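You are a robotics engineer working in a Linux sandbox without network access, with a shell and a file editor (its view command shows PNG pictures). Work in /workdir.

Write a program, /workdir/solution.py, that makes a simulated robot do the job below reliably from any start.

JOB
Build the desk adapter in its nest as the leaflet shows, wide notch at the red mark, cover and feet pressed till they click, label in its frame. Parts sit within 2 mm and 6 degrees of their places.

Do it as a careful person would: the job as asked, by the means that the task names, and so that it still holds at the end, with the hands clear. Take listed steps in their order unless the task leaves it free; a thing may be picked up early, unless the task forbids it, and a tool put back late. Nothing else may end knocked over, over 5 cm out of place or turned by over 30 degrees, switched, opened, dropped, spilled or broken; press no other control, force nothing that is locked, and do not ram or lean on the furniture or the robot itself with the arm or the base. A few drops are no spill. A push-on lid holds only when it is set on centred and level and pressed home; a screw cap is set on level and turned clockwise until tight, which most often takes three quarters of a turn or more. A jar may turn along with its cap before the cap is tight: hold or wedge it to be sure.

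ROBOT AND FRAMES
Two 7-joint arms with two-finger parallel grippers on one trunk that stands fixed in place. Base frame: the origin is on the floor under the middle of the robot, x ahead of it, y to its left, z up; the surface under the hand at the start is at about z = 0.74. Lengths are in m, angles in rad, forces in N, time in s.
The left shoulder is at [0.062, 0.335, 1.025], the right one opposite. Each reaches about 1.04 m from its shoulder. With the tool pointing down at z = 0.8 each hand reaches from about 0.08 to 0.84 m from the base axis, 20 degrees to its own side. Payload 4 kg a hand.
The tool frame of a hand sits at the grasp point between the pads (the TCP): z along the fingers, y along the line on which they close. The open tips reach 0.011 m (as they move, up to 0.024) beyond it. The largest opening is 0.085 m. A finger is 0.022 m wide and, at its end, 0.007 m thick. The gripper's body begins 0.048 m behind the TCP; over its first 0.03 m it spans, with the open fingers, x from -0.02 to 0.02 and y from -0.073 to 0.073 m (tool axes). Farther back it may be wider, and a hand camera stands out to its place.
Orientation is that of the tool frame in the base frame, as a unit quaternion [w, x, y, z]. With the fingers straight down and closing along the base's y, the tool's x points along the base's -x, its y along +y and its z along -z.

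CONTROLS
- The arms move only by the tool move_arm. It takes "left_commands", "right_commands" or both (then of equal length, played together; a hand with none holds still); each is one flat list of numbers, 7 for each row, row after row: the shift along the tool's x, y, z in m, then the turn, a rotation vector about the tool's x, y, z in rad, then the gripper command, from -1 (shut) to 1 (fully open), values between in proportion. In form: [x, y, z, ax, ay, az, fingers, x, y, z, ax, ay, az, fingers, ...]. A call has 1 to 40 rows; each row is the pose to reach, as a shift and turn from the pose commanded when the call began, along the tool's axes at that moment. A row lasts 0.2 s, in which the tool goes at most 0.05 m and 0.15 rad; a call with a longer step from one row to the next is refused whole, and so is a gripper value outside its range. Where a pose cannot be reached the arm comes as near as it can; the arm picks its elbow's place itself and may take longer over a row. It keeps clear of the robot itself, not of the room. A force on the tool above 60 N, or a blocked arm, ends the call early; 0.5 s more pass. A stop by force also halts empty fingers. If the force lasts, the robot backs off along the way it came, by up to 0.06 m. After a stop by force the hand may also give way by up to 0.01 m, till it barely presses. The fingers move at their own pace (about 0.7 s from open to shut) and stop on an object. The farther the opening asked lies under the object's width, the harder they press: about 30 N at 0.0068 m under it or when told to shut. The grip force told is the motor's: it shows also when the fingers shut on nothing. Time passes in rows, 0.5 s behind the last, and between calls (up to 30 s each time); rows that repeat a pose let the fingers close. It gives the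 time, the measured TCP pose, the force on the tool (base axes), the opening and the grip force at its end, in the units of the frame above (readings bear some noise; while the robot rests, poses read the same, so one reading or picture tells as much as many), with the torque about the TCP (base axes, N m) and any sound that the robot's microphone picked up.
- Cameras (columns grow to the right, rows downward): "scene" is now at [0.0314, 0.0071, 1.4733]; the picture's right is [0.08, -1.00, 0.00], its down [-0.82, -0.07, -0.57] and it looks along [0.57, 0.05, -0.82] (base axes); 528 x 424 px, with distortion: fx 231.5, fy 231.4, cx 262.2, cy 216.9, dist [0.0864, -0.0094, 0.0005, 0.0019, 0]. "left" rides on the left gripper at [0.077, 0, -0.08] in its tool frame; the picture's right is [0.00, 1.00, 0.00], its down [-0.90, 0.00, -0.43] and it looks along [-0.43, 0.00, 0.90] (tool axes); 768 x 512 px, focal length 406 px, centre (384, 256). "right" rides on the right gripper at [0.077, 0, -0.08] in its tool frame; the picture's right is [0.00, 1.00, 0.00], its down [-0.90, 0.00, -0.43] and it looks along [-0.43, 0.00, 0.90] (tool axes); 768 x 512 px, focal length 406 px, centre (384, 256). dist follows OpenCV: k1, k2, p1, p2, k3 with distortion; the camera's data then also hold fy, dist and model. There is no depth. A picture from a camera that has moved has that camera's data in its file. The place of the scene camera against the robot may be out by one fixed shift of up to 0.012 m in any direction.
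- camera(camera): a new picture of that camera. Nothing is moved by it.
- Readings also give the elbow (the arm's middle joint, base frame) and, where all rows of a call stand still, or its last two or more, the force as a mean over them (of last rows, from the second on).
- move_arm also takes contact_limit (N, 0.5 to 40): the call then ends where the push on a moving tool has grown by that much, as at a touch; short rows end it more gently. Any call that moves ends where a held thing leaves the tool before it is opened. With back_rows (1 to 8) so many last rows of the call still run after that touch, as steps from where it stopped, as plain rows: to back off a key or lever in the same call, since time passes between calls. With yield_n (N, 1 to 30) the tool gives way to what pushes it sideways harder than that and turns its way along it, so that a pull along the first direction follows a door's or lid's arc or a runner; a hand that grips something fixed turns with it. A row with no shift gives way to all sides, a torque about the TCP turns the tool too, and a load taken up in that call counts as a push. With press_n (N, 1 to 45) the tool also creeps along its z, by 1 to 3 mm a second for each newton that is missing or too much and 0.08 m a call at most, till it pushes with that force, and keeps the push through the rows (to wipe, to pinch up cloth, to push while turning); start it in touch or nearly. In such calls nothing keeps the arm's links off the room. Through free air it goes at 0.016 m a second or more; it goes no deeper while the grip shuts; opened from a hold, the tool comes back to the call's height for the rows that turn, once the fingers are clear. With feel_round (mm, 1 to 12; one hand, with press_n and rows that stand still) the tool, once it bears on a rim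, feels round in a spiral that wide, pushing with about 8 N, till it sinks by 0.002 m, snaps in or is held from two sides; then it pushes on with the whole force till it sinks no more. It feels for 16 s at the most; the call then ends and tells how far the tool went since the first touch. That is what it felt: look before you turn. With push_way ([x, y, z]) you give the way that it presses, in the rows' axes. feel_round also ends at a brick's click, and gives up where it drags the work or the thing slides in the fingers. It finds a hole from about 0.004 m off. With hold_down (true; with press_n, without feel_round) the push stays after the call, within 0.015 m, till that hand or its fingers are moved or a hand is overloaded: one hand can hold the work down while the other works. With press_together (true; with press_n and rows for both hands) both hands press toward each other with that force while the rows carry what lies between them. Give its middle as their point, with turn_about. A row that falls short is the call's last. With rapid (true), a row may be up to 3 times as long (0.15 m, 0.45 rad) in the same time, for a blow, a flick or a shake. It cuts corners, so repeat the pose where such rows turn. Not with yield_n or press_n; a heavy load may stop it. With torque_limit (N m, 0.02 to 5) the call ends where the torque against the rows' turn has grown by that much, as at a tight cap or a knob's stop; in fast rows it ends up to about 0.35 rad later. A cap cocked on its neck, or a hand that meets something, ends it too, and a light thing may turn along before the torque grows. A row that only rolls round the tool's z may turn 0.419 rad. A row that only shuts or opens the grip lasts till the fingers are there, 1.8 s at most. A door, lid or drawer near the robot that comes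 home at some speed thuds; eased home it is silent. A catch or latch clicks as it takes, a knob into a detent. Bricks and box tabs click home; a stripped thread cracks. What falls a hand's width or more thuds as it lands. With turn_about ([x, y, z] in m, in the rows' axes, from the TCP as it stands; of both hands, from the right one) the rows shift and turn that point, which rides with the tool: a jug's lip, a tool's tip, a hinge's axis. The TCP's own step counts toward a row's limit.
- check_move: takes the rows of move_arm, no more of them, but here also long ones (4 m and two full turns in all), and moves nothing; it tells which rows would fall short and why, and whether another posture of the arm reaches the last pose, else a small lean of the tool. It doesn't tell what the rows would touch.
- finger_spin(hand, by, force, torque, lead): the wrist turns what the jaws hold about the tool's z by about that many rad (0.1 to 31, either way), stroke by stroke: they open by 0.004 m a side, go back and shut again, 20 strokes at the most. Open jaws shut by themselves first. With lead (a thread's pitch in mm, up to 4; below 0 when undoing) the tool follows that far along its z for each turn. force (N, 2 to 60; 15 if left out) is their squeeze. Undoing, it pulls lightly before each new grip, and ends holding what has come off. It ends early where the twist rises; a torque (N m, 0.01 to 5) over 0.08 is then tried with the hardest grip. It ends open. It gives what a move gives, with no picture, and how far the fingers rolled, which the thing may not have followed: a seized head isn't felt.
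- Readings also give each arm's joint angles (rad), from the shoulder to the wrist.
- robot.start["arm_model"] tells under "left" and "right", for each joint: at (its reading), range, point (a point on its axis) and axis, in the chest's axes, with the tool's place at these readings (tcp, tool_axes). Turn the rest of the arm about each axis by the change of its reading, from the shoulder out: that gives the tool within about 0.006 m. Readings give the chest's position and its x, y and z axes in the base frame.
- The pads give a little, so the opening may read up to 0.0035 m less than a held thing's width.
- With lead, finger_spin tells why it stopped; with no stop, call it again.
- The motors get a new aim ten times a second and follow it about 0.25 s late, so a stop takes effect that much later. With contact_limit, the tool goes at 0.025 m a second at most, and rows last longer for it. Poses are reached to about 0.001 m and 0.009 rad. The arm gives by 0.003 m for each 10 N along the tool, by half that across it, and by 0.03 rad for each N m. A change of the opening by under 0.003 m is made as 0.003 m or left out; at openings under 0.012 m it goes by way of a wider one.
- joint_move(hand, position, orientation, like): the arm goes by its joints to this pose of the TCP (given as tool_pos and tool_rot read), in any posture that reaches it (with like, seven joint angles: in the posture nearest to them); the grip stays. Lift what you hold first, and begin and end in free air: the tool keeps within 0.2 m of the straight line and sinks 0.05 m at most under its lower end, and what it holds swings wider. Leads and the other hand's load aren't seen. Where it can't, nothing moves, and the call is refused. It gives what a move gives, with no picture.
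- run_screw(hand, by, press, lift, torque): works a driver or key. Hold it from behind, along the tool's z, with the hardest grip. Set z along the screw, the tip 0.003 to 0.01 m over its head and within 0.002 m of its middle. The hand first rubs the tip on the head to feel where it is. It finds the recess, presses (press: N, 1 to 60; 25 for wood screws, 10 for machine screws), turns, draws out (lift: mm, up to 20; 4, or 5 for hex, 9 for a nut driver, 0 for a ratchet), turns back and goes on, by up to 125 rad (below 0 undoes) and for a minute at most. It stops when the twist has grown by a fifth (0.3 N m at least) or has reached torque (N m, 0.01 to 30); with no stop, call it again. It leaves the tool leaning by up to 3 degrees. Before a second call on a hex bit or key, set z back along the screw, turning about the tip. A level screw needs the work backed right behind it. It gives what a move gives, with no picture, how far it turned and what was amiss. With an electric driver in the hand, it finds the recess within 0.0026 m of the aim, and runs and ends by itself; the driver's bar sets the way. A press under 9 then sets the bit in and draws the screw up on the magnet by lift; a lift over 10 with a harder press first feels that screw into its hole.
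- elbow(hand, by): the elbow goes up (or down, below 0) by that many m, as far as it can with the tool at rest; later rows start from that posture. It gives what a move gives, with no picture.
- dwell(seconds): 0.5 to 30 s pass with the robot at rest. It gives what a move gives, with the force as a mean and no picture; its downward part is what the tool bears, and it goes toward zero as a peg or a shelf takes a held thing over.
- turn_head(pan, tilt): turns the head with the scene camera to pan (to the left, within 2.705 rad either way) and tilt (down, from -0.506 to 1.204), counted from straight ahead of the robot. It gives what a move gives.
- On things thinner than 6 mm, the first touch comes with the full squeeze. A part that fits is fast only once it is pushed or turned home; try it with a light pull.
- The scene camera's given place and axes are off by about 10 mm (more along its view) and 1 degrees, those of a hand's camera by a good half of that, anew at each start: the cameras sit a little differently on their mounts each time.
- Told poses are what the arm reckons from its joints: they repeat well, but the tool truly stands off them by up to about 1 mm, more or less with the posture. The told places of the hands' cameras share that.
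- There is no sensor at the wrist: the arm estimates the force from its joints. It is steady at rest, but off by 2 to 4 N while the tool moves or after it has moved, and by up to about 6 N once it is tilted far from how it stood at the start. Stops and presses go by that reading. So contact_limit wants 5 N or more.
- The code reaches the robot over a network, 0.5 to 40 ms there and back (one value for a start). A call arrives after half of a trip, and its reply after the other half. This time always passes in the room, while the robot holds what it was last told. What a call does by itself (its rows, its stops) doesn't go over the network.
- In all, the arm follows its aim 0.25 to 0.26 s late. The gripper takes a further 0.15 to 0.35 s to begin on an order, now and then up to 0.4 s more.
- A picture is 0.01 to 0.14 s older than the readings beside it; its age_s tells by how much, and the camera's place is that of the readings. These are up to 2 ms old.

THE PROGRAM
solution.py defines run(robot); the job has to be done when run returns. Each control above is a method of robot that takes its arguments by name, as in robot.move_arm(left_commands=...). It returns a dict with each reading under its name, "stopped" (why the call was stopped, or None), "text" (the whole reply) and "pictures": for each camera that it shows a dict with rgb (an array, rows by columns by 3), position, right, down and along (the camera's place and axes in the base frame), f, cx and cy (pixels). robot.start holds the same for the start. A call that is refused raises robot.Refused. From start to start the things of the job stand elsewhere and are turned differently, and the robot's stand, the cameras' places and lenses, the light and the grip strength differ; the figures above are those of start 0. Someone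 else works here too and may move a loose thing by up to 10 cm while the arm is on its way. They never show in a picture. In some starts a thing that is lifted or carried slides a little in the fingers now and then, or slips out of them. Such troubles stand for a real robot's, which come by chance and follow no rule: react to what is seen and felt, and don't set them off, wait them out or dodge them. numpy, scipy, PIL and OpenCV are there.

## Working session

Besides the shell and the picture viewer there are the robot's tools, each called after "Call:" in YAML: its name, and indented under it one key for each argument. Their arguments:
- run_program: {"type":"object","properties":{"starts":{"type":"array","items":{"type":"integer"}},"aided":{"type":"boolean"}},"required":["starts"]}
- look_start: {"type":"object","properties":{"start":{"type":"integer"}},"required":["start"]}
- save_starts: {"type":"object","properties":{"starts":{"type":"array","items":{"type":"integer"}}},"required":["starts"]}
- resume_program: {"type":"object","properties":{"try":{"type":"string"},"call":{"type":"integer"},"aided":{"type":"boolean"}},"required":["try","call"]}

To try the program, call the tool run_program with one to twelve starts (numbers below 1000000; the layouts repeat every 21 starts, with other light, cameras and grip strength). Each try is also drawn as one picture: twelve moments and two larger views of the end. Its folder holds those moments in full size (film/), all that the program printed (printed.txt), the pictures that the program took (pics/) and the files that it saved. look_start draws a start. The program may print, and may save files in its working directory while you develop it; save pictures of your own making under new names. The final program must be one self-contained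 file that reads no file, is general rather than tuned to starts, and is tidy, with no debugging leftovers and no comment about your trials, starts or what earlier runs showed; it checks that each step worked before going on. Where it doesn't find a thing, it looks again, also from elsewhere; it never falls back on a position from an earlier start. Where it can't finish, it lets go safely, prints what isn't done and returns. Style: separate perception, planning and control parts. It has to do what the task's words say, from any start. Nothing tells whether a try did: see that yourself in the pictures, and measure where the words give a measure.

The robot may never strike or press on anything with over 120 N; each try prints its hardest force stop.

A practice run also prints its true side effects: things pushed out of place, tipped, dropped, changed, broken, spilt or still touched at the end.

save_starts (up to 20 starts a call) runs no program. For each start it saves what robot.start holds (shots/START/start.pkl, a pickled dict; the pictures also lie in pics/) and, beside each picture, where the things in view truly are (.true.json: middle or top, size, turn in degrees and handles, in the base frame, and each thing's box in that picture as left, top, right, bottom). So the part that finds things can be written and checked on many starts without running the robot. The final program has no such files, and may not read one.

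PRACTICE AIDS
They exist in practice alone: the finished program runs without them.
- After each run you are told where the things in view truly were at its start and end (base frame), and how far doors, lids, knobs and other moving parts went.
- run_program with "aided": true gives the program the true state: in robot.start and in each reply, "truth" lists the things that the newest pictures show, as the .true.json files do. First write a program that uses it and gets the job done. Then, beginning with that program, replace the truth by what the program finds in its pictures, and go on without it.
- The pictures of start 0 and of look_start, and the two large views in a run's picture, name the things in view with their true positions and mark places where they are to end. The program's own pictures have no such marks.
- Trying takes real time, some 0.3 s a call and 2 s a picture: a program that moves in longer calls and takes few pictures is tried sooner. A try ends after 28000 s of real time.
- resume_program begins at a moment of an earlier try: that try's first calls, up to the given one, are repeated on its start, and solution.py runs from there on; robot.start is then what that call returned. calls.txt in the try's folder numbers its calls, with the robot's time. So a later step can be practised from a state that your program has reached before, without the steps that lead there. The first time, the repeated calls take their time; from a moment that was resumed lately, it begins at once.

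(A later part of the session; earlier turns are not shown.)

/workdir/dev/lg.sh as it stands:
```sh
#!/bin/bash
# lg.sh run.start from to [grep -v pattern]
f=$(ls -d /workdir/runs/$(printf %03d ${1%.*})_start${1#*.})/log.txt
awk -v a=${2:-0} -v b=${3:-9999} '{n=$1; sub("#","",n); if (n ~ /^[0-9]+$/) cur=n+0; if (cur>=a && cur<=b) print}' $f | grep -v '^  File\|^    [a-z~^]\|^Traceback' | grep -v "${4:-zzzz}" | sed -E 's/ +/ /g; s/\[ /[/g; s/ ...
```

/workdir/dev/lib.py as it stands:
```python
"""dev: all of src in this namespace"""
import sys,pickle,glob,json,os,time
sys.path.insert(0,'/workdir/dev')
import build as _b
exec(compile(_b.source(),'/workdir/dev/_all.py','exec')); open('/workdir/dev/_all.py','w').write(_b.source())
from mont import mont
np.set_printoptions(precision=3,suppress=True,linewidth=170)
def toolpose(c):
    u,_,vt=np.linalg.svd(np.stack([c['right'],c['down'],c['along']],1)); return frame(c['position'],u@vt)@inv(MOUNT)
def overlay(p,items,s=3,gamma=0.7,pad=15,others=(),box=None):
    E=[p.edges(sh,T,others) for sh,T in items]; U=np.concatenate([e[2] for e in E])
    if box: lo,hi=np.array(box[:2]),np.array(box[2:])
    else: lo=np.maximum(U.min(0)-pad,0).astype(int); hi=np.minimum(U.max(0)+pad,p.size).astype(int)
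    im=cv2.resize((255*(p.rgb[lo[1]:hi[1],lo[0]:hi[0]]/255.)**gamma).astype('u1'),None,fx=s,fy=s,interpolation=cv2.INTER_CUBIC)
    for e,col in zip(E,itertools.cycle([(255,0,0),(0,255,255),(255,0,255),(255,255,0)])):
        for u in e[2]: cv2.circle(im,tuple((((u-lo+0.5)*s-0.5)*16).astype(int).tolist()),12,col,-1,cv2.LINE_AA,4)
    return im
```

```bash
cd /workdir/dev; W=150 ./lg.sh 25.4 0 9999 'TANGLED' | head -190
```

```text
 14 25 mount left True [0.6 -0.9 -6.4 0.1 -0.1 0.0]
 14 25 mount right True [5.7 -4.4 4.2 0.0 -0.0 0.2]
 14 25 survey nest [610.2 84.5 740.6] y-90 t0 s0.8 m0.21; feeder [507.2 370.8 738.8] y-80 t0 s0.8 m0.14; cover [447.1 141.2 739.0] y170 t0 s0.8 m0.00;
 14 25 === STEP 0 lower shell
 16 52 close True shell [610.5 -178.3 740.0] y4 t0 s0.7 m0.17
 16 52 plan ('right', 'final', 'lean -0/0 roll 0 head -0 open 16')
 20 59 probe True F [-0.6 -0.9 1.5] end [-0.5 -0.3 -0.7]
 22 61 held m0.5 [-1.0 0.0 -0.1 0.1 0.1 0.0] marks 327
 23 62 pick True w 58.0 shell [610.8 -178.7 754.6] y4 t0 s0.7 m0.17
 25 66 SLID m0.6 [-0.1 -0. 3.9 -0.0 0.1 -0.1] marks 342
 25 66 miss [0.5 -1.9 19.5 0.2 -0. 0.0] lag [0.5 0.2 1.2] k0.14
 27 67 miss [0.2 0.6 18.2 -0.2 0.0 0.1] lag [0.4 0.3 0.7] k1.00
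 28 70 probe True F [-1.5 0.2 3.8] end [-0.0 -0.5 0.6]
 29 70 miss [0.2 0.3 -0.5 0.1 0.0 0.0] lag [-0.0 0.3 -0.7] k0.96
 31 74 set_in True click False
 33 75 inspect True [0.4 0.2 -0.4 0.1 -0. 0.0] m0.8 free [0.4 0.2 -0.5 0.1 -0.0 0.0] m0.8 tint 0.77/32
 33 75 === STEP 1 shield channel
 35 77 close True channel [417.6 27.8 739.5] y82 t0 s0.7 m1.00
 35 77 plan ('left', 'final', 'lean -0/0 roll 0 head 0 open 16')
 40 87 probe True F [-0.2 1.5 1.7] end [-0.4 -0.5 0.2]
 42 89 held m0.8 [-0.8 -0.0 0.3 -0.0 0.4 -0.0] marks 66
 43 90 pick True w 50.7 channel [416.1 27.8 754.8] y-98 t0 s0.7 m1.00
 45 92 miss [-0.4 1.0 29.7 -0.1 0.0 -0.2] lag [-0.0 0.3 0.2] k1.00
 47 94 miss [0.4 0.1 22.1 -0.0 0.0 0.2] lag [0.2 0.8 0.5] k1.00
 #48 {'contact_limit': 7}  touch
 48 97 probe False F [-1.3 0.7 4.3] end [0.6 -0.8 5.3]
 49 97 miss [0.5 1.3 3.9 0.4 -0.1 0.2] lag [-0.1 0.1 -0.0] k0.70
 51 98 miss [0.2 -0.1 6.4 -0.0 -0.0 0.2] lag [0.8 -0.0 0.3] k0.79
 53 99 miss [0.1 0. 7.4 0. -0.1 -0.2] lag [0.8 -0.0 0.2] k0.88
 #54 {'contact_limit': 7}  touch
 54 101 probe False F [-1.2 1.8 1.4] end [0.0 -0.3 5.5]
 55 101 miss [0.3 1.1 3.9 0.3 -0.0 -0.2] lag [0.0 -0.4 -0.2] k0.70
 #56 {'press_n': 13, 'feel_round': 2}   [-0.0026, -0.0006, -0.0037] |  it sank and bears again, or is held from two sides
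 57 118 miss [0.4 -2.1 -0.3 0.1 0.0 -0.3] lag [0.1 0.4 0.0] k0.82
 59 122 set_in True click False
 61 123 inspect False [0.4 -1.8 -0.0 -0.0 -0.0 -0.2] m0.9 free [0.4 -1.9 -0.1 -0.1 -0.0 -0.2] m0.9 tint 0.25/43
 63 126 inspect True [0.4 -1.5 0.4 -0.0 -0.1 -0.3] m0.8 free [0.5 -1.5 0.5 -0.1 -0.3 -0.3] m0.8 tint 0.99/29
 63 126 === STEP 2 circuit board
 65 128 close True board [564.1 229.5 740.2] y-100 t0 s0.8 m0.28
 65 128 plan ('left', 'final', 'lean -0/0 roll -0 head -90 open 16')
 69 133 probe True F [-1.7 2.4 2.] end [0.1 -0.1 -0.0]
 71 135 held m0.7 [-0.1 0.1 0.3 0.3 0.0 0.0] marks 126
 72 137 pick True w 30.4 board [563.9 229.7 754.1] y-100 t0 s0.8 m0.28
 74 139 miss [0.2 0.7 34.9 -0.0 0.1 -0.1] lag [-0.5 0.6 0.5] k0.90
 76 140 miss [-0.6 -0.3 27.9 0.1 0.0 0.3] lag [-0.0 -0.1 -0.2] k0.92
 #77 {'contact_limit': 7}  touch
 77 142 probe False F [-0.3 1.6 2.] end [0.9 0.1 22.1]
 78 142 miss [-0.4 0.5 20.4 0.1 0.0 0.3] lag [0.1 0.0 0.0] k0.82
 80 143 miss [-0.0 -0.3 23.1 0.1 -0.3 0.3] lag [1.2 0.1 0.5] k0.94
 82 144 miss [-0.2 0.9 23.0 0.1 0.1 -0.2] lag [0.4 0.0 0.9] k0.94
 #83 {'contact_limit': 7}  touch
 83 148 probe False F [-1.4 -0.2 2.8] end [0.3 -0.4 6.3]
 84 148 miss [0.3 1.0 5.1 0.1 0.1 -0.1] lag [0.2 -0.2 0.0] k0.88
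 #85 {'press_n': 13, 'feel_round': 2}   [-0.0019, -0.0006, -0.0046] |  it sank and bears again, or is held from two sides
 86 159 SLID m0.6 [-0.2 0.0 0.2 0.0 -0.3 -0.0] marks 46
 86 159 miss [0.2 -1.1 -0.0 0.0 1.2 -1.2] lag [-0.2 0.0 0.0] k0.42
 88 162 set_in True click False
 90 163 inspect True [0.5 0.0 0.0 0.1 -0.0 -0.9] m0.7 free [0.8 0.1 0.5 0.8 -0.1 -1.1] m0.7 tint 0.99/29
 90 163 === STEP 3 output block
 92 165 close True block [738.4 48.6 739.7] y94 t0 s0.7 m0.31
 92 165 plan ('left', 'final', 'lean -8/-8 roll 0 head 0 open 16')
 96 172 probe True F [-1.4 -0.9 2.1] end [0.4 -0.2 -1.4]
 98 173 held m0.7 [-1.3 0.2 0.2 -0.1 -0.3 0.0] marks 52
 99 174 pick True w 16.1 block [740.2 48.4 753.8] y94 t1 s0.7 m0.31
 102 181 miss [1.0 0.4 29.8 -0.2 -0.0 0.1] lag [-0.7 0.5 0.0] k0.92
 104 182 miss [-0. 0.3 22.0 -0.2 -0.0 0.0] lag [-0.9 0.4 0.0] k0.71
 105 186 probe True F [-4.7 3.3 4.9] end [0.4 -0.4 1.5]
 106 186 miss [-0.1 -0.3 -0.3 0.0 0.1 0.0] lag [-0.2 0.5 -1.3] k0.71
 108 189 set_in True click False
 110 190 inspect True [0.0 0.3 0.0 -0. 0. -0.0] m0.8 free [1.0 1.6 1.7 0.6 -2.6 0.2] m0.8 tint 0.80/16
 110 190 === STEP 4 inlet
 113 196 close True inlet [543.7 -220.7 740.0] y39 t0 s0.7 m0.25
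 113 196 plan ('right', 'final', 'lean 8/8 roll -0 head 0 open 16')
 117 203 probe True F [-0.3 0. 0.9] end [-1.9 -1.0 -0.9]
 119 205 held m0.7 [0.1 0.0 -0.2 0.0 0.0 0.] marks 159
 120 206 pick True w 23.9 inlet [544.3 -219.9 755.7] y40 t0 s0.7 m0.25
 122 211 miss [0.4 -3.6 29.4 0.5 -0.0 0.5] lag [1.6 0.1 0.2] k0.74
 124 212 miss [0.3 -0.6 21.8 -0.0 -0.0 -0.4] lag [3.0 0.3 0.6] k0.70
 125 215 probe True F [-0.2 -1.1 3.4] end [-2.4 -0.2 1.3]
 126 215 miss [-0.0 -0.1 -0.1 0.0 -0.0 0.0] lag [2.5 -0.1 -0.9] k0.69
 128 219 set_in True click False
 130 220 inspect True [-0.2 -0.3 0.0 -0.0 0. -0.0] m0.6 free [0.4 -1.6 -0.0 -3.2 -1.7 0.8] m0.7 tint 0.86/26
 130 220 === STEP 5 thermal pad
 133 228 close True pad [714.2 194.9 757.2] y0 t0 s0.9 m1.00
 133 228 plan ('left', 'final', 'lean -0/-0 roll -0 head -91 open 16')
 137 233 probe True F [-0.1 0.1 0.7] end [0.4 -0.8 0.4]
 139 234 held m0.8 [-0.0 0. -0.1 0.1 -0.1 -0.1] marks 44
 140 236 pick True w 23.9 pad [715.0 194.9 772.4] y0 t0 s0.9 m1.00
 142 239 miss [-0.4 2.8 17.5 0.0 0.1 -0.0] lag [-1.4 0.5 -0.6] k1.00
 144 241 miss [-0.4 0.2 8.8 -0. 0.2 0.0] lag [-1.4 0.0 0.1] k1.00
 #145 {'contact_limit': 7}  touch
 145 243 probe False F [-0.5 0.1 3.2] end [1.1 -0.1 5.0]
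 146 243 miss [0.0 -0.1 2.6 -0.0 0.1 0.0] lag [-0.1 0.5 -0.2] k1.00
 148 244 miss [0.1 -0.1 5.6 0.0 0.1 0.0] lag [-0.1 0.6 -0.0] k1.00
 150 245 miss [0.0 -0.1 5.3 -0.0 0.1 0.0] lag [0.1 0.6 0.3] k1.00
 #151 {'contact_limit': 7}  touch
 151 247 probe False F [-1.9 1.7 2.4] end [0.1 -0.8 4.6]
 152 247 miss [0.1 -0.1 2.9 0.0 -0.3 0.0] lag [0.2 -0.2 -0.1] k1.00
 154 248 miss [0.1 -0.0 5.0 0.0 -0.3 0.0] lag [0.2 -0.3 0.8] k1.00
 156 249 miss [-0.2 0.1 6.4 -0.0 0.1 -0.4] lag [0.5 -0.3 0.3] k1.00
 #157 {'contact_limit': 7}  touch
 157 251 probe False F [-1.9 2. 2.7] end [-0.4 0.5 4.3]
 158 251 miss [-0.1 -0.1 2.8 -0.0 0.1 0.0] lag [-0.3 0.1 -0.1] k1.00
 160 252 miss [-0.1 -0.3 6.1 0.0 0.1 0.0] lag [-0.1 0.3 -0.3] k1.00
 162 253 miss [-0.3 0.5 5.8 -0.0 0.1 0.0] lag [-0.4 -0.0 -0.2] k1.00
 #163 {'contact_limit': 7}  touch
 163 255 probe False F [-1. 2.4 2.2] end [0.3 -0.3 5.3]
 164 255 miss [0.1 0.0 2.7 -0.0 0.1 0.0] lag [-0.0 -0.0 0.4] k1.00
 166 256 miss [0.0 -0.0 6.2 0.0 0.1 0.0] lag [0.0 -0.4 -0.1] k1.00
 168 257 miss [0.0 -0.1 4.9 0.0 -0.3 0.0] lag [0.4 -0.4 0.4] k1.00
 #169 {'contact_limit': 7}  touch
 169 259 probe False F [-1.8 1.4 2.8] end [-0.3 0.2 4.5]
 170 259 miss [0.2 -0.0 2.7 0.0 -0.3 0.0] lag [-0.0 -0.0 0.1] k1.00
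 172 262 set_in False click False
 172 262 ASIDE
 176 273 probe True F [-0.4 1.2 1.8] end [-1.2 1.2 -0.1]
 180 278 close True pad [471.0 -15.1 742.1] y0 t0 s0.9 m1.00
 180 278 plan ('left', 'final', 'lean 15/15 roll 0 head 89 open 16')
 184 284 probe True F [-1.9 2.8 1.8] end [-0.1 1.0 -0.3]
 186 286 held m0.6 [-0.7 0.0 1.2 0.0 0.3 -0.0] marks 44
 187 288 pick True w 23.9 pad [469.8 -14.5 754.6] y90 t0 s0.9 m1.00
 189 290 miss [-0.1 -0.7 16.2 -0.0 0.0 -0.2] lag [-0.8 -0.3 0.7] k0.52
 191 291 miss [-0.0 0.5 8.6 -0.0 -0.0 0.2] lag [-0.3 0.1 1.2] k0.64
 192 293 probe True F [-0.9 0.5 4.] end [0.0 -0.2 1.7]
 193 293 miss [-0.3 0.3 0.7 -0.0 -0.1 0.2] lag [-0.0 0.2 -1.9] k0.75
 195 296 set_in True click False
 197 298 inspect True [-0.3 0.8 -0. 0. -0. 0.5] m0.9 free [-0.4 0.8 -0.2 0.9 1.3 0.2] m0.9 tint 1.00/16
 197 298 === STEP 6 shield can
 200 305 close True can [689.3 -154.5 740.9] y57 t0 s0.8 m0.13
 200 305 plan ('right', 'final', 'lean 0/-0 roll 0 head -91 open 16')
 204 310 probe True F [-0.2 -0.7 1.2] end [-1.9 -0.6 -1.0]
 206 312 held m0.8 [-0.3 0.1 0.4 0.1 -0.6 -0.1] marks 102
 207 313 pick True w 34.8 can [690.5 -154.6 755.4] y57 t0 s0.8 m0.13
 211 320 SLID m0.8 [0.0 0.0 2.8 -0.1 1.6 0.0] marks 100
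 211 320 miss [1.5 -0.5 34.3 0.1 -1.3 -0.1] lag [-0.0 0.6 -0.3] k0.00
 213 322 miss [-0.7 0.5 30.0 -0.0 -0.0 -0.1] lag [-0.6 0.2 -0.2] k0.97
 214 326 probe True F [-1. 0.2 6.5] end [0.4 0.1 3.2]
 215 326 miss [-0.4 -0.2 1.0 -0.1 -0.1 -0.1] lag [-0.3 -0.2 -3.6] k0.50
 217 330 set_in True click False
 219 331 inspect True [-0.7 -0.0 0.2 -0.0 0.0 -0.1] m0.8 free [-0.7 -0.0 1.3 0.1 0.9 0.0] m0.9 tint 1.00/16
 219 331 === STEP 7 cover
 224 342 notch -1.44
 226 347 notch -0.86
 226 347 close True cover [446.6 141.5 739.7] y170 t0 s0.8 m2.29
 226 347 plan ('left', 'final', 'lean 0/0 roll -0 head 0 open 16')
 230 352 probe True F [-1.7 0. 1.6] end [-0.1 1.8 0.1]
 233 355 held m0.7 [0.2 -0.0 -0.0 -0.0 0.2 0.1] marks 199
 234 356 pick True w 58.0 cover [447.2 141.7 754.6] y170 t0 s0.8 m2.29
 236 360 miss [-0.9 0.5 29.6 -0.0 0.1 -0.1] lag [0.0 -0.2 0.2] k0.95
 238 361 miss [0.3 -0.2 21.7 -0.1 0.1 -0.2] lag [0.5 -0.1 1.] k0.96
 #239 {'contact_limit': 7}  touch
 239 365 probe False F [-0.6 0. 1.3] end [0.7 0.0 9.9]
 240 365 miss [0.1 0.9 9.1 -0. -0.2 0.2] lag [0.0 0.0 -0.4] k0.92
 242 366 miss [0.0 0.6 11.6 -0.0 -0.1 0.2] lag [0.4 -0.1 0.1] k0.95
 244 367 miss [-0.1 -0.2 12.4 -0.0 0.3 -0.2] lag [0.5 -0.1 -0.1] k0.96
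 #245 {'contact_limit': 7}  touch
 245 369 probe False F [-0.8 0.3 1.] end [-0.5 0.3 3.1]
 246 369 miss [-0.0 -0. 1.2 -0.0 0.2 -0.2] lag [0.0 0.3 -0.0] k0.92
 #247 {'press_n': 30} heard: snap
 249 375 set_in True click True
 251 376 inspect True [-0.1 -0.3 -0.1 -0.0 -0.0 -0.2] m0.9 free [-0.1 -0.3 -0.1 -0.1 -0.0 -0.2] m0.9 tint 0.91/36
 251 376 === STEP 8 rubber foot
 253 379 close True foot [709.3 357.0 739.9] y-0 t0 s0.8 m0.09
 253 379 plan ('left', 'final', 'lean 0/0 roll -0 head -0 open 16')
 257 385 probe True F [-1.2 1.7 2.2] end [-0.6 0.5 -1.3]
 259 386 held m0.6 [-0.9 -0.1 0.2 -0.0 0.1 0.] marks 81
 260 388 pick True w 12.5 foot [709.0 356.3 754.7] y1 t0 s0.8 m0.09
 262 391 miss [0.9 -0.5 18.4 0.4 0.1 0.] lag [0.3 1.1 -0.3] k0.88
 264 393 miss [-1.5 0.1 9.7 -0.0 0.0 0.] lag [0.1 -0.4 -0.1] k0.89
 265 395 probe True F [-2.1 1. 5.4] end [-0.2 -0.2 2.3]
 266 395 miss [-0.0 -0.0 0.2 -0.0 0.1 -0.] lag [0.3 0.1 -2.4] k0.80
 #267 {'press_n': 25} heard: snap
 269 401 set_in True click True
 271 403 inspect True [0.2 0.5 0.8 -0. -0. -0.] m0.8 free [0.2 1.1 1.8 0.3 -0.2 0.4] m0.8 tint 1.00/16
 271 403 === STEP 9 rubber foot
 273 407 close True foot [750.8 130.9 739.8] y1 t0 s0.8 m0.08
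 273 407 plan ('left', 'final', 'lean 8/8 roll 0 head -135 open 16')
 277 416 probe True F [-0.8 1.9 1.5] end [-0.2 -0.3 -0.5]
 279 417 held m0.6 [-0.1 -0.0 0.4 -0.0 0.2 -0.] marks 77
 280 419 pick True w 12.5 foot [751.5 130.8 754.1] y-137 t0 s0.8 m0.08
 282 422 miss [0.2 -0.9 17.7 0.0 0.1 -0.] lag [-0.1 -0.7 -0.0] k0.75
 284 424 miss [0.0 0.7 9.4 0.0 0.0 0.] lag [0.4 -0.2 0.5] k0.68
 285 426 probe True F [-1.8 0.9 4.] end [-0.3 0.1 1.9]
 286 426 miss [-0.3 0.4 0.2 0.0 0.1 -0.] lag [0.2 0.0 -1.8] k0.90
 #287 {'press_n': 25} heard: snap
 289 432 set_in True click True
 291 433 inspect True [0.6 0.8 0.9 0.0 -0. 0.] m0.8 free [0.6 1.6 2.3 0.8 -0.4 -1.1] m0.8 tint 1.00/16
 291 433 === STEP 10 rubber foot
 293 435 close True foot [644.8 169.4 740.0] y0 t0 s0.9 m0.14
 293 435 plan ('left', 'final', 'lean 0/0 roll -0 head -0 open 16')
```

```bash
cd /workdir/dev; cat t12.py st1.py pm.py data.py; ls /workdir/runs/025_start4 | head -30; ls /workdir/runs; nproc
```

```text
from cal import *
def rel(p,b,kind,slack=(1.5*MM,1.5*MM,0.02*MM,1e-4,1e-4,0.02),at=None):
    t=b.the(kind); N=b.the(NEST); T=t.T if at is None else N.T@frame(mm(*at))
    f=Fit(kind.shape,T,[p],slack,(5,3,2),[(s,T,1.5*MM) for s,T,_ in b.screens(t)])
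    return f,st(inv(N.T)@f.T)
if __name__=='__main__':
  r=sys.argv[1]
  for n in nums(r,int(sys.argv[2]),int(sys.argv[3])):
    p,b=pk(r,n); N=b.the(NEST)
    if not N or norm((p.eye-N.T[:3,3])[:2])>0.16 or not b.the(SHELL) or norm(b.the(SHELL).T[:2,3]-N.T[:2,3])>0.01: continue
    bel=st(inv(N.T)@b.the(SHELL).T); ok=[sight_nest(b,p) for _ in range(2)]
    f,s=rel(p,b,SHELL,at=(0,0,12))
    ex=''
    for k,at in((CHANNEL,(0,0,15)),(BOARD,(0,0,19))):
        if b.the(k) and b.the(k).built:
            g,u=rel(p,b,k,at=at); ex+=' %s %s m%.2f'%(k.name[-5:],u[[0,1,5]].round(1),g.match)
    print(n,p.side[0],'eye',(carry(inv(N.T),p.eye)*1e3).round(),ok[1],'bel',bel[[0,1,2]].round(1),'shell',s[[0,1,5]].round(1),'m%.2f/%d'%(f.match,len(f.shares)),ex)
import re,glob,sys,collections
R=collections.defaultdict(list)
for d in sorted(sum((glob.glob('/workdir/runs/%03d_start*'%int(r)) for r in sys.argv[1:]),[])):
    kind=None
    try: L=open(d+'/log.txt').read().split('\n')
    except: continue
    for l in L:
        if '=== STEP' in l: kind=l.split()[-1]
        if ' plan ' in l: plan=l; slid=0; ms=[]; ev=''
        if 'SLID' in l: ev+='s'
        if ' probe ' in l and 'pick' in ev: ev+='p'
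        if ' pick True' in l: ev='pick'; ms=[]
        if 'feel' in l: ev+='F'
        m=re.search(r'miss \[([^\]]*)\]',l)
        if m: ms.append([float(x) for x in m.group(1).split()])
        if 'set_in' in l:
            hd=re.search(r"'(left|right)'.*lean (\S+) roll \S+ head (\S+)",plan).groups()
            R[kind].append('%-8s %s %-6s %4s %-5s %-14s aim %s  1st %s  last %s'%(d.split('/')[-1].replace('_start','.'),hd[0][0],hd[1],hd[2],l.split()[3],ev[4:],*[' '.join('%5.1f'%v for v in ms[min(k,len(ms)-1)][:3]) for k in(1,2,99)]))
for k,v in R.items():
    print(k); print('\n'.join(v))
"""pm.py run n n n [-b x0,y0,x1,y1] [-s scale] [-c cols]: montage of saved pictures"""
import pickle,cv2,numpy as np,glob,sys
a=sys.argv[1:]; o={}
while len(a)>3 and a[-2].startswith('-'): o[a[-2]]=a[-1]; a=a[:-2]
r,_,s=a[0].partition('.'); d=glob.glob('/workdir/runs/%03d_start%s'%(int(r),s or '*'))[0]
x0,y0,x1,y1=eval(o.get('-b','0,0,768,512')); c=int(o.get('-c',3)); ims=[]
for n in a[1:]:
    im=cv2.imdecode(pickle.load(open(d+'/p%04d.pk'%int(n),'rb'))['jpg'],1)[y0:y1,x0:x1,::-1]
    im=cv2.resize((255*(im/255.)**float(o.get('-g',.8))).astype('u1'),None,fx=float(o.get('-s',1)),fy=float(o.get('-s',1)),interpolation=cv2.INTER_CUBIC)
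    ims.append(cv2.putText(im,n,(4,16),0,.5,(0,255,255),1))
c=min(c,len(ims)); ims+=[ims[0]*0]*(-len(ims)%c)
cv2.imwrite('/workdir/dev/v.png',np.vstack([np.hstack(ims[k:k+c]) for k in range(0,len(ims),c)]))
from lib import *
def truths(n):
    out=[]
    for c in('scene','left','right'):
        for t in json.load(open(f'/workdir/shots/{n}/pics/000_{c}.true.json'))['things']:
            if not any(t['name']==o['name'] and t['centre']==o['centre'] for o in out): out.append(t)
    return out
STARTS=sorted(int(n) for n in os.listdir('/workdir/shots'))
def startpics(n):
    s=pickle.load(open(f'/workdir/shots/{n}/start.pkl','rb')); f=f'/workdir/shots/{n}/mount.pk'
    P=[Picture(s['pictures'][k],toolpose(s['pictures'][k]),MOUNT,0.0851) for k in('left','right')]
    if not os.path.exists(f): pickle.dump([camera_mount(p) for p in P],open(f,'wb'))
    for p,m in zip(P,pickle.load(open(f,'rb'))): p.pose=p.tool@m
    return P
def lp(f):
    d=pickle.load(open(f,'rb')); c=d['pictures'][d['side']]; p=Picture(c,toolpose(c),MOUNT,d['last'][d['side']+'_width']); p.pose=p.tool@camera_mount(p); return p
NAMES={'lower shell':SHELL,'shield channel':CHANNEL,'finished circuit board':BOARD,'grey inlet':INLET,'orange output block':BLOCK,'blue thermal pad':PAD,'copper shield can':CAN,'rating label':LABEL,'desk adapter cover':COVER,'rubber foot':FOOT,'label feeder':FEEDER}
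def tpose(t):
    k=NAMES.get(t['name']); T=flat(*t['centre'][:2],t['foot_top_z'][0],t['yaw']*DEG)
    if k is INLET: T=T@frame((0,-0.00145,0))
    if k is BLOCK: T=T@frame((0,0.00145,0))
    if k is FEEDER: T=T@frame((0,0.004,0))
    if k is FOOT and t['tilt']==180: T=T@frame((0,0,0.012),turn(EX*np.pi))
    return k,T
KINDS={k.name:k for k in list(NAMES.values())+[NEST]}
def rundir(r): return glob.glob('/workdir/runs/%03d_start%s'%(int(str(r).split('.')[0]),str(r).split('.')[1] if '.' in str(r) else '*'))[0]
def pk(r,n):
    n=min((int(os.path.basename(f)[1:5]) for f in glob.glob(rundir(r)+'/p????.pk')),key=lambda k:abs(k-int(n)-0.1))
    d=pickle.load(open(rundir(r)+'/p%04d.pk'%int(n),'rb'))
    p=Picture(dict(rgb=cv2.imdecode(d['jpg'],1),f=d['f'],cx=d['c'][0],cy=d['c'][1]),d['tool'],d['mount'],d['width']); p.side=d['side']; p.width=d['width']
    b=Bench(); b.things=[Thing(KINDS[k],T,built=bu) for k,T,bu in d['things']]
    return p,b
calls.txt
film
film.png
log.txt
p0000left.pk
p0000right.pk
p0005.pk
p0007.pk
p0009.pk
p0012.pk
p0014.pk
p0016.pk
p0018.pk
p0022.pk
p0025.pk
p0027.pk
p0029.pk
p0033.pk
p0035.pk
p0038.pk
p0042.pk
p0045.pk
p0047.pk
p0049.pk
p0051.pk
p0053.pk
p0055.pk
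p0057.pk
p0061.pk
p0063.pk
002_start1
004_start0
005_start0
006_start0
008_start10
009_start0
010_start0
011_start0
012_start0
013_start0
014_start0
015_start0
015_start1
016_start0
016_start1
016_start10
016_start14
016_start3
016_start4
017_start0
017_start1
017_start10
017_start14
017_start2
017_start3
018_start3
019_start0
020_start0
021_start0
022_start0
023_start0
024_start2
025_start1
025_start11
025_start17
025_start20
025_start3
025_start4
2
```

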